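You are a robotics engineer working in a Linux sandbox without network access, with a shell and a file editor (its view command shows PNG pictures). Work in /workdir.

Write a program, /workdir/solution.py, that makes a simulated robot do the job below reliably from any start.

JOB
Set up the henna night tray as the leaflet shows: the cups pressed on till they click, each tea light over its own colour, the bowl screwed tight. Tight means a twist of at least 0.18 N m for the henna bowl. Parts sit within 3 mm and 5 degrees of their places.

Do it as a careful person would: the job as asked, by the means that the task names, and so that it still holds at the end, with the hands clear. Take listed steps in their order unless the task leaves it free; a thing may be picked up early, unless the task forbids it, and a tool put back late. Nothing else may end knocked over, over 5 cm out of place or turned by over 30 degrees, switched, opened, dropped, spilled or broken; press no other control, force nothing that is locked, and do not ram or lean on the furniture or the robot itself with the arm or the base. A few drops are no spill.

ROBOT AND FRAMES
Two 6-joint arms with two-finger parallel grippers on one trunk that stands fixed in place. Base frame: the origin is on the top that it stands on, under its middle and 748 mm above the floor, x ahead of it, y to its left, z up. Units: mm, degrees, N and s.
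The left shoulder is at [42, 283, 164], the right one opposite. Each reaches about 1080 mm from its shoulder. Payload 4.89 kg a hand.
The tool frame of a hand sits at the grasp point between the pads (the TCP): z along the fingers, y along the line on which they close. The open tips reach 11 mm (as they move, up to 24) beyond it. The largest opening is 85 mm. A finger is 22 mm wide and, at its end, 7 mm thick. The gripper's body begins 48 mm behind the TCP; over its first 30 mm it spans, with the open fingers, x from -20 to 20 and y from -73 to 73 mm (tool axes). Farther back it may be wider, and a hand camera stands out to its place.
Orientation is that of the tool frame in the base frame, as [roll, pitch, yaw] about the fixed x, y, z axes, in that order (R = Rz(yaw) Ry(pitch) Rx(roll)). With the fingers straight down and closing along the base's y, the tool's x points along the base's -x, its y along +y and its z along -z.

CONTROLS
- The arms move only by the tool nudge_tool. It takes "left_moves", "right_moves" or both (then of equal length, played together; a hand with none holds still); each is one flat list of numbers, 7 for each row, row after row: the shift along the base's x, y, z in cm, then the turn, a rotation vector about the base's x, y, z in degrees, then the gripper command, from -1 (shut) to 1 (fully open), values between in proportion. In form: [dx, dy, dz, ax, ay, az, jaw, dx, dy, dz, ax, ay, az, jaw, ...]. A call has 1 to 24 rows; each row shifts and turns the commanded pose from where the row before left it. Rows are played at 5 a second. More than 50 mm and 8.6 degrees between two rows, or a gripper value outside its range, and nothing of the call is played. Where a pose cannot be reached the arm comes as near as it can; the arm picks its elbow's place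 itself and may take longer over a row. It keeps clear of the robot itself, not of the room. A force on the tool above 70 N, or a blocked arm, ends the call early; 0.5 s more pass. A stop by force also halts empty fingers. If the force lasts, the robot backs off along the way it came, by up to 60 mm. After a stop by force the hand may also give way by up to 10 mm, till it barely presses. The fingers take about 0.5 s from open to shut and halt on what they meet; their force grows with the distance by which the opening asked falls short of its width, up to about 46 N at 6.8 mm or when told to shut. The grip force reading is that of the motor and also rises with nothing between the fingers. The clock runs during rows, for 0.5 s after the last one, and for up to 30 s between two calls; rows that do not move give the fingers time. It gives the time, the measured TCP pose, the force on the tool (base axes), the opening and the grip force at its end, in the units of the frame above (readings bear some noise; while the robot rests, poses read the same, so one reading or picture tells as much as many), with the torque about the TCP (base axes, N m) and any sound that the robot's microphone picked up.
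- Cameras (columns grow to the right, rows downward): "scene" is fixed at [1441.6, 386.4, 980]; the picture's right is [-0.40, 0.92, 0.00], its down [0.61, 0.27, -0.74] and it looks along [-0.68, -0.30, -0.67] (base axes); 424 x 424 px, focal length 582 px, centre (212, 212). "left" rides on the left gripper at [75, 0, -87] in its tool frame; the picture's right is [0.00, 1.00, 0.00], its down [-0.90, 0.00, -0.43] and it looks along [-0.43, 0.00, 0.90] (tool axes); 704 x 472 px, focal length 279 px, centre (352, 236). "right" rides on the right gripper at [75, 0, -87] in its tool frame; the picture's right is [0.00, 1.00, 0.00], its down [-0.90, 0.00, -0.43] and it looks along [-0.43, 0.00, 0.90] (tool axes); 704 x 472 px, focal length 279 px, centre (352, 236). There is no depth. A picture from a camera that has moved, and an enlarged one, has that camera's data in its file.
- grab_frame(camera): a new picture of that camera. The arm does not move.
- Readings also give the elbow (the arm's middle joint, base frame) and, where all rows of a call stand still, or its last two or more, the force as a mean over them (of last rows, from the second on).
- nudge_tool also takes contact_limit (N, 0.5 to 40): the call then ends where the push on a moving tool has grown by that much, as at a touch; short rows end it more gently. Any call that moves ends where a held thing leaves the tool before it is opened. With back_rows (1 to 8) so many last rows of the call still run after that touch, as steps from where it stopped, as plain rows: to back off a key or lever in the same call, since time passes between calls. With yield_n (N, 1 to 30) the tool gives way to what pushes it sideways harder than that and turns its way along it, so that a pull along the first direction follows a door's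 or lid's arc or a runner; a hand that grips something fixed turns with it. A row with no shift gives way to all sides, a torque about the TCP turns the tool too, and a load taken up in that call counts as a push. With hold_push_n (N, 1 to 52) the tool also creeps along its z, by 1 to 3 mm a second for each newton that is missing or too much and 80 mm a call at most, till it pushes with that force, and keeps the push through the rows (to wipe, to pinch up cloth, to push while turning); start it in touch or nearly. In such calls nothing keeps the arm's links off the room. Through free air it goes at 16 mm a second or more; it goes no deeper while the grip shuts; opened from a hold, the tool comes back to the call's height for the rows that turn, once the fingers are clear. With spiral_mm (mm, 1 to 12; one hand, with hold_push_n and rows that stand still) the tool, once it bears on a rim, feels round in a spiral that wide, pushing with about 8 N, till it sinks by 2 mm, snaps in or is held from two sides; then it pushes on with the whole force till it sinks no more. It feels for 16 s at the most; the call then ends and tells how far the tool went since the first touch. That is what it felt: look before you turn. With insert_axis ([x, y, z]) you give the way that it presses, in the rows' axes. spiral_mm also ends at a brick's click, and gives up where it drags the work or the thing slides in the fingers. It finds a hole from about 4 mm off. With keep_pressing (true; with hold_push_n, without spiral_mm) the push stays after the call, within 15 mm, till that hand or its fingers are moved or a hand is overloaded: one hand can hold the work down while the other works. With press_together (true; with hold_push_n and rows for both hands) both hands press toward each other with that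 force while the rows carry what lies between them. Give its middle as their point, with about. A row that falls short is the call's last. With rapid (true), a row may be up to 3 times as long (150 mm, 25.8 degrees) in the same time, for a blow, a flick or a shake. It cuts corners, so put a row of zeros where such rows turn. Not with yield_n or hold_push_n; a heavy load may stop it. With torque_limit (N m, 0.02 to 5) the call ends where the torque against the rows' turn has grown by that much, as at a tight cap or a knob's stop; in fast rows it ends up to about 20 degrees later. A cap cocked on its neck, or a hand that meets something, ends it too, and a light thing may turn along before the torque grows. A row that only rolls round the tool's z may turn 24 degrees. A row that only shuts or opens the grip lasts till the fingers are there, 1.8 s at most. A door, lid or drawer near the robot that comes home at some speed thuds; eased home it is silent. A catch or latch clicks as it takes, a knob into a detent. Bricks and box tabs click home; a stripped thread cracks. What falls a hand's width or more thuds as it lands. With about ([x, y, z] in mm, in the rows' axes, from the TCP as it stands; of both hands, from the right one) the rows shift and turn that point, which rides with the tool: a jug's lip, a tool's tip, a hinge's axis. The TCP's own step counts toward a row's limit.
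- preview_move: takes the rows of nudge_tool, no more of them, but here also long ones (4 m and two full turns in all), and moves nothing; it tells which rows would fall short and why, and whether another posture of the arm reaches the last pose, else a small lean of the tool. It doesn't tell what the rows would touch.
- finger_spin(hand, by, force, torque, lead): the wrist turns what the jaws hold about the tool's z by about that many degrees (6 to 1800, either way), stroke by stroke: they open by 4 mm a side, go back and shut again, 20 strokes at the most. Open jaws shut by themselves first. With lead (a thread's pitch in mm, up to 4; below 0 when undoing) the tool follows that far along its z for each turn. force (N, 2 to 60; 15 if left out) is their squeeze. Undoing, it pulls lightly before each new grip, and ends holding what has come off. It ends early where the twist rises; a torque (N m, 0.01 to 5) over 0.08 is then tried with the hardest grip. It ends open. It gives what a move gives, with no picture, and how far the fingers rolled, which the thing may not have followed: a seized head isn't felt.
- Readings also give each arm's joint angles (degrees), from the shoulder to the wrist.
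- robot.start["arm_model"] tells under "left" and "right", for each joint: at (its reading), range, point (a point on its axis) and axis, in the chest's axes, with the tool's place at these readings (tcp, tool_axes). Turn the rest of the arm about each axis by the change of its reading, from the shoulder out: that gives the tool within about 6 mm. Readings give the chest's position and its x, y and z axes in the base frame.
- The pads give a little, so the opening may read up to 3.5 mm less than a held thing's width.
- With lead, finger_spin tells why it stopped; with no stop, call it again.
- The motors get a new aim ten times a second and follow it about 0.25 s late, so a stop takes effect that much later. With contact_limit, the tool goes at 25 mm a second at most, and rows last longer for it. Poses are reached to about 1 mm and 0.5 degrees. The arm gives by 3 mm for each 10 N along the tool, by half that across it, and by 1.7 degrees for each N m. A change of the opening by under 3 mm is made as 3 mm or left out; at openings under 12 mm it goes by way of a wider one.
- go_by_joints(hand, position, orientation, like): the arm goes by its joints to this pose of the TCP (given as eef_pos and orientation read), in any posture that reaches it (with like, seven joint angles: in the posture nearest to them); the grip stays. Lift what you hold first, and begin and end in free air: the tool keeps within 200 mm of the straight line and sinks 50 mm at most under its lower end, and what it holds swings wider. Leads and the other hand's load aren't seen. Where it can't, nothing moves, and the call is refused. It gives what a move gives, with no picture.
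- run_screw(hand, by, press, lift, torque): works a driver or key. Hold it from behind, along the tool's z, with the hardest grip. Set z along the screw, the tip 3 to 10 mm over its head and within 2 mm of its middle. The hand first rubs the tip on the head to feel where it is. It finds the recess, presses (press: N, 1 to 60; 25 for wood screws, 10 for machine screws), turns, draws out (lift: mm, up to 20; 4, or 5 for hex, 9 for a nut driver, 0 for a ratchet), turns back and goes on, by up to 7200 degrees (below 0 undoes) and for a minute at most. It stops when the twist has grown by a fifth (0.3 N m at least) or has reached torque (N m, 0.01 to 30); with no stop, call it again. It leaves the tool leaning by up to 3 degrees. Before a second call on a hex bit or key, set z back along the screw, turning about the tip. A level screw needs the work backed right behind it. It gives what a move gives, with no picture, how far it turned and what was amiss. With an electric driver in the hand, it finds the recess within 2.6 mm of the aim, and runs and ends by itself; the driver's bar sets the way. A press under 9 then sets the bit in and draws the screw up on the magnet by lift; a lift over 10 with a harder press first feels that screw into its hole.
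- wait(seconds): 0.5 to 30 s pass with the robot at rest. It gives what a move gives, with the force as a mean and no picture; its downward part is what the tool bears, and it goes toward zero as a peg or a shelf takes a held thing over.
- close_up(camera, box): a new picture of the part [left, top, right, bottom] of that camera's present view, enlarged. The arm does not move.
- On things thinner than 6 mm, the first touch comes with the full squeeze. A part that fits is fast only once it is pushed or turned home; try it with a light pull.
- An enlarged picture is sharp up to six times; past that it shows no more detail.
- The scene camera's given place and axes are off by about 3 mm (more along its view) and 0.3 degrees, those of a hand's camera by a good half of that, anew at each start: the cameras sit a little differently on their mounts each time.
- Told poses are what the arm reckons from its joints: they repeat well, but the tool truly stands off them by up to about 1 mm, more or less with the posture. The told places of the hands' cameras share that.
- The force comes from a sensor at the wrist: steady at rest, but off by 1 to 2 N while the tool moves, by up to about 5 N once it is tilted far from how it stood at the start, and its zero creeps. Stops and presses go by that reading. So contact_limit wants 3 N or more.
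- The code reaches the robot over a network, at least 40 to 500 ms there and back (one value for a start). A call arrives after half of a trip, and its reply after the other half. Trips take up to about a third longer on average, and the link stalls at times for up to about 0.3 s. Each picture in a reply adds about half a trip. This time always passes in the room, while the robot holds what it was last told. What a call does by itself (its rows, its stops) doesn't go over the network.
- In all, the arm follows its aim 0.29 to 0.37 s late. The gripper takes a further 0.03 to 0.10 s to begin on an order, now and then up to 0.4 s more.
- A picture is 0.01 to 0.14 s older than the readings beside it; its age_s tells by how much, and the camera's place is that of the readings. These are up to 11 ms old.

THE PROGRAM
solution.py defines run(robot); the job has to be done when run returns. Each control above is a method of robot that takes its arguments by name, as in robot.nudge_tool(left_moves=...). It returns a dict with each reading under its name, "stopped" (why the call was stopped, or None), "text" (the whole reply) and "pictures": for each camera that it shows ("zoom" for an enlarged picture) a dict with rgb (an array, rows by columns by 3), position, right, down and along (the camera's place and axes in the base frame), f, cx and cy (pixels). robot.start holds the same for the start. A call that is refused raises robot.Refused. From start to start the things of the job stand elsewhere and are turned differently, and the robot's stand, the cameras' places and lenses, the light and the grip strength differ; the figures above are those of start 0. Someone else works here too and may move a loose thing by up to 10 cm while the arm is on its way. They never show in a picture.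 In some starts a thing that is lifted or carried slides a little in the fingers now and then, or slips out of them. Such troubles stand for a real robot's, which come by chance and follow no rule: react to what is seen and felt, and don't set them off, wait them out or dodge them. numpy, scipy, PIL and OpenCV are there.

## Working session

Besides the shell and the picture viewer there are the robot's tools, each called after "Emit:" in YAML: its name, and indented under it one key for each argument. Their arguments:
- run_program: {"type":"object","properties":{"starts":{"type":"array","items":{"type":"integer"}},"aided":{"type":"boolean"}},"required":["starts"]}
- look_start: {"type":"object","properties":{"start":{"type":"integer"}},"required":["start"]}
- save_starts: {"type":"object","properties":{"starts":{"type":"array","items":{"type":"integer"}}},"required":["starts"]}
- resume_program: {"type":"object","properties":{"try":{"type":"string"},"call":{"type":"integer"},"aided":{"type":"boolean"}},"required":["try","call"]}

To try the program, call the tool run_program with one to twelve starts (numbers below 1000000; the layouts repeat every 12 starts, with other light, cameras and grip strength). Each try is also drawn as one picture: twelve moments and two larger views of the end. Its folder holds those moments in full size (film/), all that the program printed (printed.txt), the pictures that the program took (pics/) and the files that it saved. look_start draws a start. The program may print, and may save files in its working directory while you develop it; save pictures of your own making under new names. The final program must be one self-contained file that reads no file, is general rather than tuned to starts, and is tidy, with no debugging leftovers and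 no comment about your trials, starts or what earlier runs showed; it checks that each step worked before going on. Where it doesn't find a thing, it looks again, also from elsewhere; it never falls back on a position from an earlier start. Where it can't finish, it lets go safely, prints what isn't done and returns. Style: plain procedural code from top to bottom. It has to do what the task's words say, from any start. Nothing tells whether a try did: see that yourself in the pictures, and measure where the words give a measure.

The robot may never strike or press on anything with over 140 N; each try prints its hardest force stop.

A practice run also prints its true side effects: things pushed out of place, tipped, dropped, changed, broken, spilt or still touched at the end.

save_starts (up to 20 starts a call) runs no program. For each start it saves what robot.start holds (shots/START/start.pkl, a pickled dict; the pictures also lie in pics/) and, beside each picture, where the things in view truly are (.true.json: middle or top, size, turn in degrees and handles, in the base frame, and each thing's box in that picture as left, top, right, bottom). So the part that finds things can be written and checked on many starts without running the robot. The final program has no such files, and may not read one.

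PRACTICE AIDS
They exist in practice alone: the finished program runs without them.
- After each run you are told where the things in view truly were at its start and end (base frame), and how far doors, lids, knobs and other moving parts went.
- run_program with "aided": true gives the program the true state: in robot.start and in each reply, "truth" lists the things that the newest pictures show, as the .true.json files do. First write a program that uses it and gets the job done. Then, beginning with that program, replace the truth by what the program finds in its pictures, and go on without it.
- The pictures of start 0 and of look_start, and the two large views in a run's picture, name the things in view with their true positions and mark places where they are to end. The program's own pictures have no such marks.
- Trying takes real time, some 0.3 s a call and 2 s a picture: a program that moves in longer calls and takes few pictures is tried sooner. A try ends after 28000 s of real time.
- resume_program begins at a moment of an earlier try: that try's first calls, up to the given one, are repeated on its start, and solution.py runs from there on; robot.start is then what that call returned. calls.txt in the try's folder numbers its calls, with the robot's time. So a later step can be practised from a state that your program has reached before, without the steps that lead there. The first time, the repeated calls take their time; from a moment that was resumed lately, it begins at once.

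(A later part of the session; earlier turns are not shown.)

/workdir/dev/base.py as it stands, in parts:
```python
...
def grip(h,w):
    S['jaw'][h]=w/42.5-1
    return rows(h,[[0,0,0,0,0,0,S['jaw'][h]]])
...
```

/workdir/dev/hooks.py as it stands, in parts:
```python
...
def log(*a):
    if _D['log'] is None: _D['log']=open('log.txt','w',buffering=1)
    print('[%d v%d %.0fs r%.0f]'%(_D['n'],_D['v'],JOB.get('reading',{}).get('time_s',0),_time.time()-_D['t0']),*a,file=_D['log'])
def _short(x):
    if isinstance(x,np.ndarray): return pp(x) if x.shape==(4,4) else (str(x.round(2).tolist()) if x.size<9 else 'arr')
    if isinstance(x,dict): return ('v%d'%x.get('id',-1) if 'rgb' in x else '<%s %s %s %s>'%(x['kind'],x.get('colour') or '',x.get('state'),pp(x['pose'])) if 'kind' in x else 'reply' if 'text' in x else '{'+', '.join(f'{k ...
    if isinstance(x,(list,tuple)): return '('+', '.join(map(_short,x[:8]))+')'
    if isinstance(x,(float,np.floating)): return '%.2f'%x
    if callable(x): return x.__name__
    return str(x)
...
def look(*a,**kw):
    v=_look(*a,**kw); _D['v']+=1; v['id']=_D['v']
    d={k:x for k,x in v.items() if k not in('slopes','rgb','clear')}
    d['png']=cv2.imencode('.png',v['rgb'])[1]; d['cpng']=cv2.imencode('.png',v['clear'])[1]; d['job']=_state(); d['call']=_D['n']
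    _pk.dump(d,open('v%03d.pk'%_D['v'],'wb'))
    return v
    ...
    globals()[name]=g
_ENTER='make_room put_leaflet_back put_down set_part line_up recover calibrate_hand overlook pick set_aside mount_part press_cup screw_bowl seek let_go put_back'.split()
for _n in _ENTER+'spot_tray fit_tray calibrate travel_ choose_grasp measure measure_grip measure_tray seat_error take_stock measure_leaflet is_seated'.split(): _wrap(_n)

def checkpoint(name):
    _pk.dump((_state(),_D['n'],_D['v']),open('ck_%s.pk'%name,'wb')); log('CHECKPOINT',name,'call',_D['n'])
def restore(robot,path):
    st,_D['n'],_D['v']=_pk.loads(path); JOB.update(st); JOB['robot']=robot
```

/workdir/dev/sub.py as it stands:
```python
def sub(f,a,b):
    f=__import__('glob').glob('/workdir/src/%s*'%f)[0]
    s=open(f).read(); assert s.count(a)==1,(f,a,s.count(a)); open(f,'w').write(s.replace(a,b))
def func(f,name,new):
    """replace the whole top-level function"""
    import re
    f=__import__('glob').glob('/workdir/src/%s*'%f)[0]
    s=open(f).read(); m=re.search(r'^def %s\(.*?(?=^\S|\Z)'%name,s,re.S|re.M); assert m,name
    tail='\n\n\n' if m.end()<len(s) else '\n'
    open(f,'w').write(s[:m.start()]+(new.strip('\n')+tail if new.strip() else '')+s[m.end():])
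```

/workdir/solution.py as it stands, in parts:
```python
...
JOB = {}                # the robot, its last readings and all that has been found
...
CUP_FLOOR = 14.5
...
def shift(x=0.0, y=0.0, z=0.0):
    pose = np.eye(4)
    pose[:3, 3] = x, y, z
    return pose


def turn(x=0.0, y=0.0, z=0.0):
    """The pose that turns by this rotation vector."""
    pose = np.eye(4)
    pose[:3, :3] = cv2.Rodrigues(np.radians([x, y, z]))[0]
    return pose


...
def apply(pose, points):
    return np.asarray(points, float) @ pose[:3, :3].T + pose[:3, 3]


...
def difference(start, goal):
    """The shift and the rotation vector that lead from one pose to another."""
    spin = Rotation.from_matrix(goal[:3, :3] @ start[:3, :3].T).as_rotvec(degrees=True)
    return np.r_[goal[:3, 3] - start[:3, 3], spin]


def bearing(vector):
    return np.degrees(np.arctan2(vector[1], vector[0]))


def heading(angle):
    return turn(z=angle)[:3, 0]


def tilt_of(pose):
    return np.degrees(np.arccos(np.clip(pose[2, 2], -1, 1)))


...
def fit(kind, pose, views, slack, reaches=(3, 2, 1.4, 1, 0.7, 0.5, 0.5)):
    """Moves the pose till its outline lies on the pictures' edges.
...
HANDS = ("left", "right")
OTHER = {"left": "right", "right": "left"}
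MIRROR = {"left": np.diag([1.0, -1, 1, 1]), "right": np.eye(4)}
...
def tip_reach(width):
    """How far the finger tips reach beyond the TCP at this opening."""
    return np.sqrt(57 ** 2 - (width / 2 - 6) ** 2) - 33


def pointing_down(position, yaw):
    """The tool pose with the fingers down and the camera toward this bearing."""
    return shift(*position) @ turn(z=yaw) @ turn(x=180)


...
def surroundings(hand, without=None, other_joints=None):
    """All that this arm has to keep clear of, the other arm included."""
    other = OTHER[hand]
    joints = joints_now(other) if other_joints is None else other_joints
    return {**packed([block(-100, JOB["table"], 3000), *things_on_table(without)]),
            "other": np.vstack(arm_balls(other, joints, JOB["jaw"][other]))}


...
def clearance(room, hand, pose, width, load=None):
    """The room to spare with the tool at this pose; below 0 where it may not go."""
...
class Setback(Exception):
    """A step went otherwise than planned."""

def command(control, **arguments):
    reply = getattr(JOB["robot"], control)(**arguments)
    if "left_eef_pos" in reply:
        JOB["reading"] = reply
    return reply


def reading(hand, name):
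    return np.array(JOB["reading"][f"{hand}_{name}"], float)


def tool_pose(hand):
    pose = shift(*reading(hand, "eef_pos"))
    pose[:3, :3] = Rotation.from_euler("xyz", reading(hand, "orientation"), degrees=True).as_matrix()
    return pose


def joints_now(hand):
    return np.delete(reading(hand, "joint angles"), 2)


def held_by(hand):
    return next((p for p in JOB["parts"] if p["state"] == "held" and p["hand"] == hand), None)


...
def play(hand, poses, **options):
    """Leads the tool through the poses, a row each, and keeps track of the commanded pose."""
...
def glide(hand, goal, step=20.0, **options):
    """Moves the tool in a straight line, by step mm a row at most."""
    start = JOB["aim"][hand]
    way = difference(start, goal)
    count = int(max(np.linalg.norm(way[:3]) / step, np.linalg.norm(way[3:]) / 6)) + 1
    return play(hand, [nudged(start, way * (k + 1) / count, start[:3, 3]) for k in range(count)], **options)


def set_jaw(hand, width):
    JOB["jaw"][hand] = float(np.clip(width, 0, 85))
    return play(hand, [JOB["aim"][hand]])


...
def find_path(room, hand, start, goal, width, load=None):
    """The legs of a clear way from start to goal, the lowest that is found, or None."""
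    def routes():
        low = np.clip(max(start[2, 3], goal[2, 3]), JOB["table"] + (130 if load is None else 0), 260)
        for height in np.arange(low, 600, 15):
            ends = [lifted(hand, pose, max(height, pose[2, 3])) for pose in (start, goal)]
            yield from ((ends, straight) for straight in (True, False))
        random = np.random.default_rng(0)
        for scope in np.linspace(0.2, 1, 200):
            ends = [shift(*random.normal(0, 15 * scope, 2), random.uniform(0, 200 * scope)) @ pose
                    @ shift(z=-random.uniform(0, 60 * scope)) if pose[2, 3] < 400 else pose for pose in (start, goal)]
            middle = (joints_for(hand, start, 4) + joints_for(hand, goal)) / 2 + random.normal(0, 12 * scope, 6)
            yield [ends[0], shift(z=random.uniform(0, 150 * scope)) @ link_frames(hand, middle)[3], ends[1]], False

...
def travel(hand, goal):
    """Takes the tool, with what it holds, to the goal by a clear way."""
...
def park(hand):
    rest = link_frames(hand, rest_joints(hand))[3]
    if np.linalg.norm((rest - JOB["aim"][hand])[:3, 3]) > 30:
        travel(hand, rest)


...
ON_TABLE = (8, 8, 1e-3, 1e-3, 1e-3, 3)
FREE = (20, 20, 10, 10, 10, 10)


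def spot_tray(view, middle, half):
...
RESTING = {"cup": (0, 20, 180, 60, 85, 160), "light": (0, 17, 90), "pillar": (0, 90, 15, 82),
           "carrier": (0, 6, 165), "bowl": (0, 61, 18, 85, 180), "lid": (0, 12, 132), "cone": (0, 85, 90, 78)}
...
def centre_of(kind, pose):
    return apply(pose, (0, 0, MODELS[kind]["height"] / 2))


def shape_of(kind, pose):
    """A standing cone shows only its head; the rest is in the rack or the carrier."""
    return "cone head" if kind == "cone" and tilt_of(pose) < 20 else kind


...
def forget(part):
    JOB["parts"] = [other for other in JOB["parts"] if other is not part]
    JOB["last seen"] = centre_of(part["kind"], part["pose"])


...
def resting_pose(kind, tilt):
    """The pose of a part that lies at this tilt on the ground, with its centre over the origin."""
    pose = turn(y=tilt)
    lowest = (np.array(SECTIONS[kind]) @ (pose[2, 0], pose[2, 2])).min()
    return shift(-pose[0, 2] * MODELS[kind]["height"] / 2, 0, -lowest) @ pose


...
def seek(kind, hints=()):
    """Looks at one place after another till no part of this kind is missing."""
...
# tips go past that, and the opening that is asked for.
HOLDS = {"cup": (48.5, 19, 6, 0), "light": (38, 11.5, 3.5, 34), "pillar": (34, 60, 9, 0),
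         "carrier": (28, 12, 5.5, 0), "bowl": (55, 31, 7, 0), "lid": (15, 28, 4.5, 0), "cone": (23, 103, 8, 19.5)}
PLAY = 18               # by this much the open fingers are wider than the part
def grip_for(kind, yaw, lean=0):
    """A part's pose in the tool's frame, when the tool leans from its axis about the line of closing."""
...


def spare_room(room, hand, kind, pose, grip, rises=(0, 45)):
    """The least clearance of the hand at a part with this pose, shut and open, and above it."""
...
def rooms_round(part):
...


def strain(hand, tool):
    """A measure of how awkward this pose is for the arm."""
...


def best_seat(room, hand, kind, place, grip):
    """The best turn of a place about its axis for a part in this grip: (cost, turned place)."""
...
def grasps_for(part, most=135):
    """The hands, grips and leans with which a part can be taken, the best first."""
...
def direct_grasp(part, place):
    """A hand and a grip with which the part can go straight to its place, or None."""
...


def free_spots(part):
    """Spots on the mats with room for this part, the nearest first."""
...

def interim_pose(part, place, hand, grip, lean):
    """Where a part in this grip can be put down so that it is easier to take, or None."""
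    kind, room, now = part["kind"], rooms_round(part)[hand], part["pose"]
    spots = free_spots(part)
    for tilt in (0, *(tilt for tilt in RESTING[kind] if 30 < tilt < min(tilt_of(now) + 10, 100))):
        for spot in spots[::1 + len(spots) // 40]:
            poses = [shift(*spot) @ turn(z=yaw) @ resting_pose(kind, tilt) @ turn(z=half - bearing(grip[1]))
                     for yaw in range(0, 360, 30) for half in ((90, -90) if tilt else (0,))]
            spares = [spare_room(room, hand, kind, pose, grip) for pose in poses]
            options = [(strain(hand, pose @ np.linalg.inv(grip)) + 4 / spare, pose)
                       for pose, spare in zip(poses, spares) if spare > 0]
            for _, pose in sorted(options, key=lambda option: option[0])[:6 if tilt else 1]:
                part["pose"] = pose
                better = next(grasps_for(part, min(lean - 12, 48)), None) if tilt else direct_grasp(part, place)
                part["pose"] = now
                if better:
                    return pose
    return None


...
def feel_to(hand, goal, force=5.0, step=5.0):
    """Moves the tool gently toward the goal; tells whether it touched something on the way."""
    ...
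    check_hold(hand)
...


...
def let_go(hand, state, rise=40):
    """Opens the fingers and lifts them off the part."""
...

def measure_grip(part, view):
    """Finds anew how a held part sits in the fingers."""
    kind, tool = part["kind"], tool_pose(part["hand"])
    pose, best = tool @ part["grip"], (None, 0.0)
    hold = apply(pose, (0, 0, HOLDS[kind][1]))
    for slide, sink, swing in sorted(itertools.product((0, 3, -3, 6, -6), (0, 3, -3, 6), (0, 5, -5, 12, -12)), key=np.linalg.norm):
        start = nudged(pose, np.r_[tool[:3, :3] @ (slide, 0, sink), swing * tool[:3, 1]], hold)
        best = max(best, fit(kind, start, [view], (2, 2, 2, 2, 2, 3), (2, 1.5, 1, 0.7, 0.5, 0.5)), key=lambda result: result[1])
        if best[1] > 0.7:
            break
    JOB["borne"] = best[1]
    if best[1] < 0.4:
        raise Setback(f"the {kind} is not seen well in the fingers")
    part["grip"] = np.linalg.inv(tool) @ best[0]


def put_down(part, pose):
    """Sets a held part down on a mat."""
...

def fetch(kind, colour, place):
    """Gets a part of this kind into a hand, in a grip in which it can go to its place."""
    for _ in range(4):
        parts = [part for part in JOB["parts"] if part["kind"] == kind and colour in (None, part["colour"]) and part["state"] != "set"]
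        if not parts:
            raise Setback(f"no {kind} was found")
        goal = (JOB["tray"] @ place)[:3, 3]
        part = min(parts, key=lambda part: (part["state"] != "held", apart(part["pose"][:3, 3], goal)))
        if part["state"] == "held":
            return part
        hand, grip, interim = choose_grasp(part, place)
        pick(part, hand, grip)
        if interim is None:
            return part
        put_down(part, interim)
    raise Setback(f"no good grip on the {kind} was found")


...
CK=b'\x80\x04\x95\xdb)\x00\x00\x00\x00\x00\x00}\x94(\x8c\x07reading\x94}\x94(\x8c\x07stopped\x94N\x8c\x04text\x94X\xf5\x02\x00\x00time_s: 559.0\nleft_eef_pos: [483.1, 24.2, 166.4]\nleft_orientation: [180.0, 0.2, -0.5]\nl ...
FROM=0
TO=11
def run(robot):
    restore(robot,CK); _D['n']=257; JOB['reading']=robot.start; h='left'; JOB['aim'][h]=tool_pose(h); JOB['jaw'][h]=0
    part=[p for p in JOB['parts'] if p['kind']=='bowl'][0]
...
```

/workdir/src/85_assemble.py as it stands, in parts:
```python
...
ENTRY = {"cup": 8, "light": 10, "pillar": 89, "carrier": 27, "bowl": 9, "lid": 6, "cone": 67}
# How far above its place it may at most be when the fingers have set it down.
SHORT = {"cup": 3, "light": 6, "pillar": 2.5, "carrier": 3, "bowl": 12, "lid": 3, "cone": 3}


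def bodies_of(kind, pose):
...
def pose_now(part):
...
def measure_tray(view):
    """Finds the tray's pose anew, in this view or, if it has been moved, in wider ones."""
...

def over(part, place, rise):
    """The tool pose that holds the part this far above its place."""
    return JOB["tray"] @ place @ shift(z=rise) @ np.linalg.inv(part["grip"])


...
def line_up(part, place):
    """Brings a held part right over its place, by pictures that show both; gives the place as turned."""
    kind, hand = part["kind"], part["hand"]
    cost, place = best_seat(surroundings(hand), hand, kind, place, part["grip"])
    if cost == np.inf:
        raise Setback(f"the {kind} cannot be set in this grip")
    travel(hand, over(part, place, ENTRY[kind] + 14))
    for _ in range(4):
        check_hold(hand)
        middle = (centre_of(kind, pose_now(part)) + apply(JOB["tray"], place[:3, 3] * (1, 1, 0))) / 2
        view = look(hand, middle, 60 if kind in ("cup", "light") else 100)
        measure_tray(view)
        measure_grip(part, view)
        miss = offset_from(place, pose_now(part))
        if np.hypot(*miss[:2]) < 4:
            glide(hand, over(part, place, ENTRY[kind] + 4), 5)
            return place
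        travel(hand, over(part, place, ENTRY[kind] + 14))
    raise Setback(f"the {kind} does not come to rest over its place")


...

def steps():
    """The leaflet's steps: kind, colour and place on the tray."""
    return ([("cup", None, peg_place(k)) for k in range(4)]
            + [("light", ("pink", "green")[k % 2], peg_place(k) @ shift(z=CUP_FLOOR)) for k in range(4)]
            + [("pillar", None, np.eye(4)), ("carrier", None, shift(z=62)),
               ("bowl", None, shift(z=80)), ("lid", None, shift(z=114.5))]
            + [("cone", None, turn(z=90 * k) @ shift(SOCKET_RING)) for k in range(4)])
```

```bash
cd /workdir && cat > /tmp/s.py <<'E'
from sub import *
func('64','command','''
def command(control, **arguments):
    try:
        reply = getattr(JOB["robot"], control)(**arguments)
    except JOB["robot"].Refused as refusal:
        raise Setback(f"{control} was refused: {refusal}") from refusal
    if "left_eef_pos" in reply:
        JOB["reading"] = reply
    return reply
''')
sub('64','''    def routes():
        low''','''    def routes():
        if np.linalg.norm((goal - start)[:3, 3]) < 40:
            yield [], True
        low''')
s=open('/workdir/src/85_assemble.py').read()
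s=s[:s.index('def over(')]+'''def over(part, rise):
    """The tool pose that holds the part this far above its place."""
    return JOB["tray"] @ part["place"] @ shift(z=rise) @ np.linalg.inv(part["grip"])


def offset_of(part):
    """Where a part is, as seen from its place."""
    return (np.linalg.inv(JOB["tray"] @ part["place"]) @ pose_now(part))[:3, 3]


def look_at_place(part):
    """A view that shows the part and the tray's pattern round its place; the tray is measured in it."""
    floor = apply(JOB["tray"], part["place"][:3, 3] * (1, 1, 0))
    middle = (centre_of(part["kind"], pose_now(part)) + floor) / 2
    view = look(part["hand"], middle, 60 if part["kind"] in ("cup", "light") else 100)
    measure_tray(view)
    return view


def line_up(part, place):
    """Brings a held part right over its place."""
    kind, hand = part["kind"], part["hand"]
    for _ in range(4):
        cost, part["place"] = best_seat(surroundings(hand), hand, kind, place, part["grip"])
        if cost == np.inf:
            raise Setback(f"the {kind} cannot be set in this grip")
        travel(hand, over(part, ENTRY[kind] + 14))
        check_hold(hand)
        measure_grip(part, look_at_place(part))
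        if np.hypot(*offset_of(part)[:2]) < 4 and tilt_of(pose_now(part)) < 4:
            glide(hand, over(part, ENTRY[kind] + 4), 5)
            return
    raise Setback(f"the {kind} does not come to rest over its place")


def insert(part):
    """Lowers a held part into its place, and feels for the way in where it sits up on a rim."""
    kind, hand = part["kind"], part["hand"]
    feel_to(hand, over(part, SHORT[kind]), 5, 4)
    for force, spiral in ((5, 0), (9, 0), (5, 1.5), (5, 2.5)):
        if spiral:
            play(hand, [JOB["aim"][hand]] * 3, hold_push_n=8, spiral_mm=spiral, insert_axis=[0, 0, -1])
            JOB["aim"][hand] = tool_pose(hand)
            glide(hand, shift(z=3) @ JOB["aim"][hand], 1.5)
        left = offset_of(part)[2]
        feel_to(hand, shift(z=-left - 5) @ JOB["aim"][hand] if spiral else over(part, -5), force, 1.5)
        left = offset_of(part)[2]
        log('LOWER', offset_of(part))
        if left < SHORT[kind]:
            return
    glide(hand, shift(z=ENTRY[kind] + 14 - left) @ JOB["aim"][hand], 6)
    raise Setback(f"the {kind} does not go down into its place")


def is_seated(part):
    """Measures a part that was let go, and tells whether it sits at its place."""
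    kind, view = part["kind"], look_at_place(part)
    seat = JOB["tray"] @ part["place"]
    leans = [np.eye(4)] + [turn(*1.6 * heading(angle)) for angle in range(0, 360, 45) if kind == "cone"]
    fits = [fit(shape_of(kind, seat), seat @ shift(z=rise) @ lean, [view], (2, 2, 2, 2, 2, 3), CLOSE)
            for rise in (0, 3) for lean in leans]
    pose, borne = max(fits, key=lambda result: result[1])
    JOB["borne"] = borne
    if borne < 0.5:
        return False
    part["pose"] = pose
    x, y, z = offset_of(part)
    log('SEAT', kind, offset_of(part), tilt_of(pose), borne)
    return np.hypot(x, y) < 2.5 and z < (5 if kind == "bowl" else 2.5) and np.linalg.norm(difference(seat, pose)[3:]) < 4


def check_seat(part):
    """Makes sure that a part sits at its place, if need be by looks from other sides."""
    kind, hand = part["kind"], part["hand"]
    park(OTHER[hand])
    JOB["jaw"][hand] = HOLDS[kind][0] + PLAY
    for rise, swing in ((40, 0), (70, 45), (70, -45)):
        pose = over(part, rise) @ turn(z=swing)
        if clearance(surroundings(hand), hand, pose, JOB["jaw"][hand]) > -3:
            if np.abs(difference(JOB["aim"][hand], pose)).max() > 8:
                travel(hand, pose)
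            if is_seated(part):
                return
    if not part.get("fastened"):
        part["state"] = "loose"
    raise Setback(f"the {kind} is not seen to sit at its place")


def press_cup(part):
    """Presses on a cup's floor with the shut fingers, harder and harder, till it clicks."""
    hand, clicked = part["hand"], False
    touch = pointing_down(apply(part["pose"], (0, 0, CUP_FLOOR + tip_reach(0))), bearing(JOB["aim"][hand][:3, 0]))
    set_jaw(hand, 0)
    if feel_to(hand, shift(z=4) @ touch):
        raise Setback("the fingers met something on their way into the cup")
    part["fastened"] = True
    for depth in range(4, 29, 4):
        heard = str(glide(hand, shift(z=-depth) @ touch, 1.5).get("heard"))
        clicked = "snap" in heard or "click" in heard
        if clicked or reading(hand, "contact_force")[2] > 52:
            break
    glide(hand, shift(z=25) @ touch, 4)
    if not clicked:
        check_seat(part)
        if offset_of(part)[2] > 0.3:
            raise Setback("the cup did not click")


def unroll(hand):
    """Turns the wrist's last joint to the middle of its range."""
    glide(hand, JOB["aim"][hand] @ turn(z=-MIRROR[hand][1, 1] * joints_now(hand)[5]))


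def tighten(hand):
    """Turns what is between the fingers in small steps; tells whether the twist grew high enough.

    The hand bears down meanwhile, so that the tray does not turn along.
    """
    idle, twists = reading(hand, "moment")[2], [0, 0]
    set_jaw(hand, 0)
    glide(hand, shift(z=-2.5) @ JOB["aim"][hand], 1.5)
    while len(twists) < 14 and np.mean(twists[-3:]) < TIGHT:
        play(hand, [shift(z=-0.1) @ JOB["aim"][hand] @ turn(z=2)])
        twists.append(reading(hand, "moment")[2] - idle)
    return np.mean(twists[-3:]) >= TIGHT


def screw_bowl(part):
    """Spins the bowl down its thread till the twist rises, and tightens it."""
    hand = part["hand"]
    unroll(hand)
    round_it = shift(*part["pose"][:3, 3]) @ np.linalg.inv(grip_for("bowl", bearing(JOB["aim"][hand][:3, 0])))
    if feel_to(hand, round_it):
        raise Setback("the fingers met something on their way to the bowl")
    part["fastened"] = True
    for _ in range(3):
        if spin(hand, 1000)["stopped"]:
            break
    if is_seated(part) and offset_of(part)[2] > 1:
        spin(hand, -720)
        raise Setback("the bowl does not run down its thread")
    tight = tighten(hand)
    set_jaw(hand, HOLDS["bowl"][0] + PLAY)
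    glide(hand, shift(z=40) @ JOB["aim"][hand], 12)
    if not tight:
        raise Setback("the bowl is not tight yet")


def spin(hand, angle):
    """Turns what is between the fingers along its thread, and brings the open hand back."""
    reply = command("finger_spin", hand=hand, by=angle, force=25, torque=0.15 if angle > 0 else 0.25, lead=float(np.sign(angle)))
    JOB["aim"][hand] = tool_pose(hand)
    set_jaw(hand, JOB["jaw"][hand])
    unroll(hand)
    return reply


def carry_out(number, kind, colour, place):
    """One step of the leaflet, or what is left of it after a setback."""
    part = next((part for part in JOB["parts"] if part["state"] == "set" and part["step"] == number), None)
    if part is None:
        part = fetch(kind, colour, place)
        line_up(part, place)
        insert(part)
        part["step"] = number
        let_go(part["hand"], "set")
    check_seat(part)
    if kind == "cup":
        press_cup(part)
    if kind == "bowl":
        screw_bowl(part)


'''+s[s.index('def steps'):]
s=s.replace('"bowl": 12, "lid"','"bowl": 4.8, "lid"').replace('''"cone": 3}
''','''"cone": 3}
TIGHT = 0.3             # N m: well over what the bowl needs, as the reading is unsteady
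''')
open('/workdir/src/85_assemble.py','w').write(s)
sub('70','''FREE = (20, 20, 10, 10, 10, 10)
''','''FREE = (20, 20, 10, 10, 10, 10)
CLOSE = (2, 1.5, 1, 0.7, 0.5, 0.5)       # the reaches of a fit that begins close to its goal
''')
sub('80','(2, 2, 2, 2, 2, 3), (2, 1.5, 1, 0.7, 0.5, 0.5))','(2, 2, 2, 2, 2, 3), CLOSE)')
sub('80','''    for _ in range(4):
        parts = [''','''    if not any(map(held_by, HANDS)):
        seek(kind)
    for _ in range(4):
        parts = [''')
open('/workdir/src/90_run.py','w').write('''

# ---------------------------------------------------------------- the job

def begin(robot):
    JOB.clear()
    JOB.update(robot=robot, reading=robot.start, parts=[], mats=[], fixtures={}, tray=np.eye(4), table=0.0,
               jaw=dict.fromkeys(HANDS, 85.0), mount={camera: np.eye(4) for camera in ("scene", *HANDS)})
    JOB["aim"] = {hand: tool_pose(hand) for hand in HANDS}
    JOB["lenses"] = {camera: {**picture, "rgb": None, "size": picture["rgb"].shape[:2]}
                     for camera, picture in robot.start["pictures"].items()}


def back_off(hand):
    """Lifts a hand clear after a setback; fingers that hold no part open first."""
    if has_lost(hand) or not held_by(hand):
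        if 2 < reading(hand, "width") - JOB["jaw"][hand]:
            set_jaw(hand, reading(hand, "width") + PLAY)
    if JOB["aim"][hand][2, 3] < JOB["table"] + 200:
        glide(hand, shift(z=45) @ JOB["aim"][hand], 5, contact_limit=15)


def empty_hands():
    for part in filter(None, map(held_by, HANDS)):
        set_aside(part)


def persist(action, *arguments):
    """Tries an action till it works; tells whether it did."""
    for attempt in range(9):
        try:
            for hand in HANDS if attempt else ():
                back_off(hand)
            if attempt in (2, 4, 6):
                empty_hands()
            action(*arguments)
            return True
        except Setback as setback:
            print(f"Setback: {setback}.")
    return False


def run(robot):
    begin(robot)
    if not (persist(get_bearings) and persist(survey)):
        print("Not done: all steps, as the things could not be found.")
        return
    undone = list(enumerate(steps()))
    while undone and persist(carry_out, undone[0][0], *undone[0][1]):
        undone.pop(0)
    for _, (kind, colour, _) in undone:
        print(f"Not done: setting a {colour + ' ' if colour else ''}{kind}.")
    for hand in HANDS if undone else ():
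        persist(back_off, hand)
    if not persist(empty_hands):
        print("Not done: putting down what the hand holds.")
    if not persist(put_leaflet_back):
        print("Not done: putting the leaflet back.")
    for hand in HANDS:
        if not persist(park, hand):
            print(f"Not done: parking the {hand} arm.")
''')
func('80','check_hold','''
def has_lost(hand):
    """Whether the fingers' opening tells that their part is gone; it is then taken as missing."""
    part = held_by(hand)
    if part is None:
        return False
    width, _, _, asked = HOLDS[part["kind"]]
    if max(width - 4, asked + 1) < reading(hand, "width") < width + 4:
        return False
    part["pose"] = tool_pose(hand) @ part["grip"]
    forget(part)
    return True


def check_hold(hand):
    if has_lost(hand):
        raise Setback("the part is not in the fingers")
''')
sub('80','''def fetch(''','''def set_aside(part):
    """Puts a held part down on the nearest free spot, as upright as its grip allows."""
    for tilt in (0, *(tilt for tilt in RESTING[part["kind"]] if tilt > 30)):
        for pose in landings(part, part["hand"], part["grip"], tilt):
            put_down(part, pose)
            return
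    raise Setback(f"no room to put the {part['kind']} down")


def fetch(''')
func('80','interim_pose','''
def landings(part, hand, grip, tilt):
    """The poses at this tilt in which a part in this grip can be put down, the nearest first."""
    kind, room, spots = part["kind"], rooms_round(part)[hand], free_spots(part)
    for spot in spots[::1 + len(spots) // 40]:
        poses = [shift(*spot) @ turn(z=yaw) @ resting_pose(kind, tilt) @ turn(z=half - bearing(grip[1]))
                 for yaw in range(0, 360, 30) for half in ((90, -90) if tilt else (0,))]
        spares = [spare_room(room, hand, kind, pose, grip) for pose in poses]
        options = [(strain(hand, pose @ np.linalg.inv(grip)) + 4 / spare, pose)
                   for pose, spare in zip(poses, spares) if spare > 0]
        yield from [pose for _, pose in sorted(options, key=lambda option: option[0])[:6 if tilt else 1]]


def interim_pose(part, place, hand, grip, lean):
    """Where a part in this grip can be put down so that it is easier to take, or None."""
    now = part["pose"]
    for tilt in (0, *(tilt for tilt in RESTING[part["kind"]] if 30 < tilt < min(tilt_of(now) + 10, 100))):
        for pose in landings(part, hand, grip, tilt):
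            part["pose"] = pose
            better = next(grasps_for(part, min(lean - 12, 48)), None) if tilt else direct_grasp(part, place)
            part["pose"] = now
            if better:
                return pose
    return None
''')
sub('80','"pillar": (34, 60, 9, 0)','"pillar": (33, 60, 9, 0)'); sub('80','"carrier": (28, 12','"carrier": (29, 12')
E
./py /tmp/s.py
python3 - <<'E'
s=open('/workdir/dev/hooks.py').read()
s=s.replace("set_part line_up recover","line_up back_off").replace("measure_leaflet is_seated","measure_leaflet tighten")
open('/workdir/dev/hooks.py','w').write(s)
E
cat > dev/exp_main.py <<'E'

_persist=persist
def persist(action,*a):
    if 'CK' in globals() and (action.__name__ in('get_bearings','survey') or action.__name__=='carry_out' and not FROM<=a[0]<TO): return True
    r=_persist(action,*a)
    if action.__name__=='survey':
        for p in JOB['parts']: log(_short(p),p['merit'])
    if r and action.__name__ in('survey','carry_out'): checkpoint(str(a[0]+1) if a else '0')
    return r
_begin=begin
def begin(robot):
    _begin(robot)
    if 'CK' in globals(): restore(robot,CK)
_run=run
def run(robot):
    try: _run(robot)
    except Exception as e: log(_tb.format_exc()); raise
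    log('END leaflet',difference(JOB['leaflet home'],JOB['leaflet']))
E
./mk dev/hooks.py dev/exp_main.py; python3 -m pyflakes solution.py 2>&1 | head
```

```text
1914 solution.py
python3.13: No module named pyflakes
```

```bash
cd /workdir && python3 - <<'E'
s=open('dev/exp_main.py').read()
s=s.replace("""    _begin(robot)
    if 'CK' in globals(): restore(robot,CK)""","""    restore(robot,CK) if 'CK' in globals() else _begin(robot)""")
open('dev/exp_main.py','w').write(s)
E
cat > sm <<'E'
#!/bin/bash
# sm RUN : one-glance summary of each try
for d in /workdir/runs/$(printf %03d $1)_start*; do echo "== $(basename $d) $(tail -1 $d/calls.txt)"; grep -E '!!|> make_room|> put_down|> set_aside|END|thud|crack|out of reach|blocked|Error' $d/log.txt | sed -E 's/ [0-9]+s r[0-9]+\]/]/; s/Setback//; s/, /,/g' | cut -c1-${2:-170} | head -${3:-14}; done
E
chmod +x sm; ./mk dev/hooks.py dev/exp_main.py
```

```text
1913 solution.py
```

Emit:
run_program:
  starts: [24,25]

```text
start 24: the simulator could not run this start; take another

start 25: the program ran to its end; ended at 1029 s after 428 calls; force stops 0; side effects: none; picture: runs/018_start25/film.png
truly, at the start (base frame, mm): henna tray middle [463.0, 58.0, 41.0], turned 89.0 degrees; turned pillar middle [493.0, 428.0, 33.0], turned 88.0 degrees; cone carrier middle [558.0, 310.0, 11.0], turned 118.0 degrees; domed lid middle [586.0, -155.0, 21.0], turned 89.0 degrees; bridal henna cone middle [407.0, 277.0, 62.0], turned 88.0 degrees; tea light middle [458.0, -232.0, 10.0], turned 89.0 degrees; bridal henna cone middle [409.0, 327.0, 62.0], turned 88.0 degrees; tea light middle [547.0, -346.0, 10.0], turned -152.0 degrees; bridal henna cone middle [411.0, 377.0, 62.0], turned 88.0 degrees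; tea light middle [602.0, -237.0, 10.0], turned 154.0 degrees; bridal henna cone middle [413.0, 427.0, 62.0], turned 88.0 degrees; tea light middle [514.0, -175.0, 10.0], turned 174.0 degrees; henna bowl middle [603.0, 496.0, 17.0], turned 175.0 degrees; candle cup middle [379.0, -333.0, 14.0], turned -1.0 degrees; candle cup middle [365.0, -221.0, 14.0], turned 107.0 degrees; candle cup middle [283.0, -160.0, 6.0], turned 65.0 degrees
truly, at the end (base frame, mm): henna tray middle [461.0, 59.0, 41.0], turned 90.0 degrees; turned pillar middle [461.0, 58.0, 30.0], turned 44.0 degrees; cone carrier middle [461.0, 58.0, 70.0], turned 90.0 degrees; domed lid middle [462.0, 60.0, 132.0], turned 119.0 degrees; bridal henna cone middle [462.0, 8.0, 59.0], turned 105.0 degrees; tea light middle [531.0, -10.0, 23.0], turned 120.0 degrees; bridal henna cone middle [511.0, 59.0, 59.0], turned -180.0 degrees; tea light middle [392.0, -11.0, 23.0], turned 178.0 degrees; bridal henna cone middle [461.0, 112.0, 59.0], turned 75.0 degrees; tea light middle [391.0, 128.0, 23.0], turned 124.0 degrees; bridal henna cone middle [410.0, 58.0, 59.0], turned 135.0 degrees; tea light middle [530.0, 129.0, 23.0], turned -96.0 degrees; henna bowl middle [461.0, 59.0, 99.0], turned 81.0 degrees; candle cup middle [392.0, -11.0, 11.0], turned 14.0 degrees; candle cup middle [531.0, -10.0, 11.0], turned -150.0 degrees; candle cup middle [530.0, 129.0, 11.0], turned 4.0 degrees
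Setback: the leaflet is no longer where it was.
Setback: the left hand did not arrive (stopped in row 5 (left hand): the held thing left the tool; the commanded pose is now the measured one).
```

```bash
cd /workdir && ./sm 18
```

```text
== 018_start25 428 1028.7 s nudge_tool
[230 v76] > make_room (<pillar red loose [492.7,427.8,1.4] t0.1/89 y0.0>)
[234 v78] !! make_room ('the leaflet is no longer where it was') 
[234 v78] > make_room (<pillar red loose [492.7,427.8,1.4] t0.1/89 y0.0>)
[267 v88] !! line_up ('the left hand did not arrive (stopped in row 5 (left hand): the held thing left the tool; the commanded pose is now the measured one)') 
[287 v95] > make_room (<bowl  loose [598.8,479.8,6.9] t60.0/73 y75.0>)
[428 v133] END leaflet [ -2.41 -32.97  -0.    -0.    -0.     0.21]
```

```bash
cd /workdir && ./lg 18 25 230 246 170 | grep -v "  [lr] "; ./lg 18 25 262 345 190 | grep -v -E "measure_tray|> seek"; ./lg 18 25 346 999 170 | grep -E "SEAT|LOWER|leaflet"
```

```text
[230 v76] = measure_tray (v76) -> None borne 0.84 [462.6,58.0,-0.3] t0.0/-25 y-90.7
[230 v76] SEAT light [ 0.1  -0.36  1.19] 0.9390969074296478 0.8514851485148515
[230 v76] CHECKPOINT 8 call 230
[230 v76] > seek (pillar)
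[230 v76] > make_room (pillar)
[234 v78] = measure_leaflet (left) -> 8.38 borne 0.39 
[234 v78] !! make_room Setback(the leaflet is no longer where it was) 
[234 v78] > back_off (left)
[234 v78] > back_off (right)
[234 v78] > seek (pillar)
[234 v78] > make_room (pillar)
[237 v80] = measure_leaflet (left) -> 3.42 borne 0.44 
[246 v82] = measure_leaflet (left) -> 0.90 borne 0.48 
[246 v82] = make_room (pillar) -> True  
[246 v82] = choose_grasp (pillar,[0.0,0.0,0.0] t0.0/0 y0.0) -> (left,[0.0,-0.0,74.0] t180.0/90 y165.0,None)  
[246 v82] > pick (pillar,left,[0.0,-0.0,74.0] t180.0/90 y165.0)
[262 v87] = measure (carrier,left) -> 1.89 borne 0.94 
[263 v87]  l 9 {cl: 5.0} [557.2,310.9,32.6] [-180.0,0.2,147.0] F [-0.5,0.0,0.8] Mz 0.0 w 47.7 0.1 
[264 v88] = measure (carrier,left) -> 0.15 borne 0.90 
[265 v88]  l 1  [557.2,310.9,32.7] [-180.0,0.2,147.0] F [-0.2,0.0,0.5] Mz 0.0 w 29.4 43.2 
[266 v88]  l 2  [557.2,310.9,46.2] [-180.0,0.2,147.0] F [-1.0,-0.3,-1.3] Mz 0.01 w 29.4 43.7 
[266 v88] > line_up (carrier,[0.0,0.0,62.0] t0.0/0 y0.0)
[267 v88]  l 14  [555.5,305.5,133.0] [-179.7,0.0,146.5] F [-0.7,-0.1,0.2] Mz -0.01 w 0.0 35.7 [row 5 (left hand): the held thing left the tool; the commanded pose is now the measured one]
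[267 v88] !! line_up Setback(the left hand did not arrive (row 5 (left hand): the held thing left the tool; the commanded pose is now the measured one)) 
[267 v88] > back_off (left)
[268 v88]  l 10 {cl: 15} [555.0,305.4,178.3] [-179.7,0.0,146.5] F [-0.4,-0.2,-0.2] Mz -0.01 w 0.0 35.3 
[268 v88] > back_off (right)
[268 v88] > overlook ([555.48,304.68,14.6],170,180)
[269 v88]  l 6  [510.8,227.0,194.4] [-179.9,0.1,150.0] F [-0.6,0.4,0.4] Mz 0.01 w 84.9 0.0 
[271 v89]  l 7  [633.5,350.0,194.9] [179.9,-0.2,120.0] F [-0.6,0.4,0.3] Mz -0.01 w 84.9 0.1 
[273 v91] = overlook ([555.48,304.68,14.6],170,180) -> (v89,v90,v91)  
[273 v91] = take_stock ((((v89,v90,v91),[555.48,304.68,14.6],170))) -> ()  
[273 v91] = choose_grasp (carrier,[0.0,0.0,62.0] t0.0/0 y0.0) -> (left,[-0.0,-0.0,29.9] t180.0/90 y90.0,None)  
[273 v91] > pick (carrier,left,[-0.0,-0.0,29.9] t180.0/90 y90.0)
[274 v91]  l 7  [558.9,310.5,76.5] [179.8,-0.1,117.2] F [-0.6,-0.5,-0.2] Mz 0.02 w 46.8 0.0 
[275 v92] = measure (carrier,left) -> 0.93 borne 0.94 
[276 v92]  l 9 {cl: 5.0} [557.7,310.6,32.4] [179.8,-0.1,117.2] F [-0.8,-0.1,0.2] Mz 0.02 w 46.8 0.0 
[277 v93] = measure (carrier,left) -> 0.26 borne 0.95 
[278 v93]  l 1  [557.7,310.6,32.6] [-179.9,0.1,117.2] F [-2.0,0.0,2.3] Mz 0.04 w 26.0 44.0 
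[279 v93]  l 2  [557.8,310.5,46.2] [-179.9,0.1,117.2] F [-0.9,0.6,-1.2] Mz -0.01 w 26.0 44.0 
[279 v93] > line_up (carrier,[0.0,0.0,62.0] t0.0/0 y0.0)
[280 v93]  l 15  [460.7,57.9,132.2] [-179.9,0.0,89.6] F [-0.6,0.1,-1.2] Mz 0.0 w 26.0 43.6 
[281 v94] = measure_grip (carrier,v94) -> None borne 0.83 [0.5,0.2,29.7] t179.9/99 y90.2
[282 v94]  l 2  [461.2,58.0,123.3] [180.0,0.0,89.6] F [-0.5,-0.3,-0.7] Mz 0.01 w 26.0 43.8 
[283 v94]  l 8 {cl: 5} [461.3,57.8,95.5] [180.0,0.0,89.6] F [-0.7,-0.2,-1.2] Mz 0.01 w 26.0 43.3 
[284 v94]  l 6 {cl: 5} [461.2,57.8,91.3] [-179.9,0.0,89.6] F [-0.8,-0.3,0.7] Mz 0.01 w 26.0 43.6 [row 6 (left hand): TOUCH]
[284 v94] LOWER [-0.04 -0.43 -0.32]
[284 v94] > let_go (left,set)
[285 v94]  l 1  [461.2,57.8,91.2] [-179.9,0.0,89.6] F [-1.1,-0.4,0.4] Mz 0.01 w 47.1 0.1 
[286 v94]  l 4  [461.1,57.8,131.3] [180.0,0.0,89.6] F [-0.5,-0.1,-0.1] Mz 0.0 w 47.1 0.1 
[287 v95] SEAT carrier [-0.11 -0.43 -0.34] 0.44442261196336935 0.7993920972644377
[287 v95] CHECKPOINT 10 call 287
[287 v95] > make_room (bowl)
[288 v95]  l 18  [171.8,244.2,708.3] [179.5,0.0,162.1] F [-0.8,0.1,0.1] Mz 0.0 w 47.1 0.1 
[289 v95]  r 14  [122.0,140.5,293.0] [-150.0,-0.1,-102.5] F [-0.8,-1.7,-1.1] Mz 0.16 w 45.0 0.1 
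[291 v97] = measure_leaflet (right) -> 4.98 borne 0.56 
[292 v97]  r 11 {cl: 5.0} [147.4,140.1,250.2] [-150.0,-0.1,-102.5] F [-0.7,-1.1,-1.0] Mz 0.12 w 45.0 0.1 
[293 v97]  r 1  [147.3,140.1,250.2] [-150.0,-0.1,-102.5] F [-1.5,-1.0,-1.1] Mz 0.2 w 2.8 39.0 
[294 v97]  r 2  [147.4,140.0,250.5] [-150.1,-0.1,-102.5] F [-0.9,-1.4,-3.2] Mz 0.12 w 2.8 39.5 
[295 v97]  r 14 {cl: 6} [159.6,88.7,251.3] [-150.1,-0.4,-110.9] F [-1.7,-0.3,-2.9] Mz 0.39 w 3.1 40.0 
[296 v97]  r 2  [159.2,88.7,251.0] [-150.1,-0.4,-110.9] F [-3.6,-0.6,-0.1] Mz 0.57 w 3.1 39.6 
[297 v97]  r 1  [159.1,88.7,250.9] [-150.1,-0.4,-110.8] F [-0.7,-0.9,-1.6] Mz 0.11 w 45.0 0.1 
[298 v97]  r 5  [137.1,97.5,293.3] [-150.0,0.2,-111.3] F [-0.8,-1.7,-1.5] Mz 0.15 w 45.0 0.1 
[300 v99] = measure_leaflet (right) -> 5.37 borne 0.73 
[300 v99] = make_room (bowl) -> True  
[300 v99] = choose_grasp (bowl,[0.0,0.0,80.0] t0.0/0 y0.0) -> (left,[-0.0,-0.0,43.8] t180.0/90 y180.0,None)  
[300 v99] > pick (bowl,left,[-0.0,-0.0,43.8] t180.0/90 y180.0)
[301 v99]  r 13  [165.0,-239.6,708.3] [180.0,0.1,-160.0] F [0.0,-0.4,-0.4] Mz -0.02 w 45.0 0.1 
[302 v99]  l 23  [611.2,516.9,73.4] [178.2,-60.0,-105.4] F [1.1,-2.2,1.4] Mz -0.22 w 73.2 0.0 
[303 v100] = measure (bowl,left) -> 1.57 borne 0.97 
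[304 v100]  l 9 {cl: 5.0} [609.1,517.1,28.6] [177.8,-60.6,-104.5] F [0.9,-2.8,1.6] Mz -0.22 w 73.2 0.0 
[305 v101] = measure (bowl,left) -> 0.24 borne 0.97 
[306 v101]  l 1  [609.3,517.2,28.7] [178.3,-60.7,-105.0] F [1.4,-2.1,1.4] Mz -0.23 w 54.9 43.6 
[307 v101]  l 2  [609.0,517.1,42.7] [178.3,-60.6,-105.0] F [0.7,-1.9,-0.8] Mz -0.17 w 54.9 43.3 
[307 v101] > line_up (bowl,[0.0,0.0,80.0] t0.0/0 y0.0)
[308 v101]  l 24  [462.0,58.2,147.0] [180.0,0.1,179.5] F [-0.7,0.3,-0.4] Mz 0.02 w 54.9 43.4 
[309 v101]  l 1  [462.0,58.4,147.0] [180.0,0.1,179.5] F [-0.8,0.2,-0.5] Mz 0.01 w 54.9 43.2 
[310 v102] = measure_grip (bowl,v102) -> None borne 0.96 [1.5,-0.4,44.3] t179.5/159 y-179.8
[311 v102]  l 2  [462.1,58.4,137.4] [179.6,0.3,179.5] F [-0.4,-0.4,-0.9] Mz 0.0 w 54.9 43.5 
[312 v102]  l 3 {cl: 5} [462.5,58.9,129.6] [179.6,0.3,179.5] F [-0.8,-0.3,-1.3] Mz 0.01 w 54.9 44.1 
[313 v102]  l 7 {cl: 5} [462.2,58.9,128.3] [179.6,0.3,179.5] F [-0.8,-0.6,0.2] Mz 0.02 w 54.9 43.3 [row 3 (left hand): TOUCH]
[313 v102] LOWER [-0.6   0.33  3.89]
[313 v102] > let_go (left,set)
[314 v102]  l 1  [463.1,58.6,128.0] [179.8,0.7,179.6] F [-0.9,-0.2,0.4] Mz 0.0 w 72.8 0.0 
[315 v102]  l 4  [462.7,58.8,168.3] [179.8,0.7,179.6] F [-1.4,0.5,-0.4] Mz 0.0 w 72.8 0.1 
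[316 v103] SEAT bowl [-0.01 -0.27  3.77] 0.1866983674835263 0.8820754716981132
[316 v103] > screw_bowl (<bowl  set [460.6,59.1,83.7] t0.2/-25 y-0.6>)
[317 v103]  l 5  [462.6,58.7,168.1] [179.8,0.4,152.4] F [-0.7,-0.2,0.3] Mz 0.0 w 72.8 0.0 
[318 v103]  l 9 {cl: 5.0} [461.3,58.5,128.0] [179.8,-0.1,152.5] F [-0.6,0.3,0.5] Mz 0.01 w 72.8 0.1 
[319 v103]    . finger l 0 {by: 1000,force: 25,torque: 0.15,lead: 1.0} [460.3,59.2,125.9] [180.0,0.1,52.7] F [-0.3,0.0,-0.3] Mz 0.0 w 68.8 0.1 [fingers rolled: 1000.0,strokes: 7]
[320 v103]  l 1  [460.4,59.1,125.8] [180.0,0.1,52.7] F [-0.4,0.1,-0.3] Mz 0.01 w 73.5 0.0 
[321 v103]  l 17  [460.2,59.0,125.5] [-179.9,0.0,152.4] F [-0.7,-0.3,-0.3] Mz 0.01 w 73.5 0.0 
[322 v103]    . finger l 0 {by: 1000,force: 25,torque: 0.15,lead: 1.0} [459.2,59.6,123.6] [-179.7,-0.2,112.8] F [-0.3,0.3,0.1] Mz 0.01 w 68.5 0.0 [fingers rolled: 453.0,strokes: 5,stopped: t
[323 v103]  l 1  [459.2,59.6,123.6] [-179.7,-0.2,112.8] F [-0.3,0.1,0.3] Mz 0.0 w 73.5 0.0 
[324 v103]  l 7  [459.4,59.4,123.4] [-179.8,-0.3,152.2] F [-0.4,-0.3,0.2] Mz -0.01 w 73.5 0.1 
[325 v104] SEAT bowl [-0.28  0.17 -0.21] 0.14937048067712416 0.8504672897196262
[326 v104]  l 1  [459.8,59.4,123.5] [180.0,-0.2,152.2] F [0.8,-2.5,0.2] Mz -0.28 w 54.9 43.2 
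[327 v104]  l 2  [459.8,59.4,123.3] [180.0,-0.2,152.2] F [-1.5,0.6,4.1] Mz -0.32 w 54.9 43.3 
[328 v104]  l 1  [459.9,59.2,123.2] [-179.9,-0.2,151.6] F [-1.7,-1.2,4.0] Mz 0.59 w 54.9 43.4 
[329 v104]  l 1  [460.2,59.1,123.1] [-179.9,-0.1,149.9] F [-1.1,0.7,6.3] Mz 0.97 w 54.9 44.0 
[329 v104] = tighten (left) -> True borne 0.85 
[330 v104]  l 1  [460.2,59.0,123.0] [-180.0,-0.1,149.7] F [-0.5,0.3,0.1] Mz 0.01 w 72.8 0.1 
[331 v104]  l 4  [459.4,59.7,161.6] [-180.0,-0.1,148.2] F [-0.4,0.2,-0.2] Mz 0.0 w 72.8 0.0 
[331 v104] CHECKPOINT 11 call 331
[331 v104] = choose_grasp (lid,[0.0,0.0,114.5] t0.0/0 y0.0) -> (right,[-0.0,-0.0,47.5] t180.0/90 y-165.0,None)  
[331 v104] > pick (lid,right,[-0.0,-0.0,47.5] t180.0/90 y-165.0)
[332 v104]  l 18  [172.0,244.6,708.5] [-179.8,-0.1,162.1] F [-0.8,-0.1,0.1] Mz 0.0 w 72.8 0.1 
[333 v104]  r 20  [585.7,-155.7,93.7] [-180.0,0.2,-164.7] F [-0.1,0.1,0.0] Mz 0.01 w 32.9 0.1 
[334 v105] = measure (lid,right) -> 0.49 borne 0.98 
[335 v105]  r 9 {cl: 5.0} [586.0,-155.7,49.7] [-180.0,0.2,-164.7] F [0.0,0.3,0.0] Mz 0.01 w 32.9 0.0 
[336 v106] = measure (lid,right) -> 0.32 borne 0.86 
[337 v106]  r 1  [586.1,-155.8,49.9] [-180.0,0.2,-164.7] F [0.1,0.0,0.6] Mz 0.01 w 14.3 43.8 
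[338 v106]  r 2  [585.8,-155.7,63.4] [-180.0,0.1,-164.7] F [0.0,0.2,-0.9] Mz 0.0 w 14.3 44.1 
[338 v106] > line_up (lid,[0.0,0.0,114.5] t0.0/0 y0.0)
[339 v106]  r 15  [459.9,59.2,181.0] [180.0,0.1,-133.9] F [0.0,-0.1,-1.0] Mz 0.01 w 14.3 43.6 
[340 v107] = measure_grip (lid,v107) -> None borne 0.67 [-0.6,0.0,48.5] t175.6/2 y-164.7
[341 v107]  r 2  [463.0,60.5,183.0] [-180.0,-4.3,-134.9] F [0.1,0.4,-0.6] Mz 0.0 w 14.3 43.9 
[342 v108] = measure_grip (lid,v108) -> None borne 0.73 [-0.4,-0.2,48.8] t177.1/7 y-164.7
[343 v108]  r 2  [463.1,60.2,172.5] [179.7,-3.2,-134.8] F [0.0,0.1,-0.3] Mz 0.02 w 14.3 43.9 
[344 v108]  r 2 {cl: 5} [462.8,60.2,165.9] [179.6,-2.7,-134.3] F [0.2,0.1,-0.3] Mz 0.02 w 14.3 43.7 
[345 v108]  r 6 {cl: 5} [462.8,60.0,161.7] [179.7,-2.9,-134.4] F [0.1,0.2,-0.4] Mz 0.02 w 14.3 44.0 [row 6 (right hand): TOUCH]
[345 v108] LOWER [-0.13 -0.19 -1.26]
[345 v108] > let_go (right,set)
[348 v109] SEAT lid [ 0.71  0.25 -0.34] 0.5041771447012656 0.7153284671532847
[362 v113] LOWER [-0.02  0.4  -0.7 ]
[365 v114] SEAT cone [-0.73 -0.53 -0.22] 1.9399153123906148 0.8497109826589595
[379 v118] LOWER [ 0.22 -0.79 -1.09]
[382 v119] SEAT cone [0.47 2.32 1.76] 1.229762669293128 0.8208092485549133
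[395 v123] LOWER [ 0.01  0.38 -0.35]
[398 v124] SEAT cone [0.75 0.45 1.57] 1.0125738882751707 0.7790697674418605
[411 v128] LOWER [ 0.15 -0.66  0.64]
[414 v129] SEAT cone [-0.19  0.42 -0.05] 1.8425733216556603 0.8390804597701149
[414 v129] > put_leaflet_back ()
[418 v131] = measure_leaflet (right) -> 1.01 borne 0.73 
[427 v133] = measure_leaflet (right) -> 3.13 borne 0.43 
[428 v133] END leaflet [ -2.41 -32.97  -0.    -0.    -0.     0.21]
```

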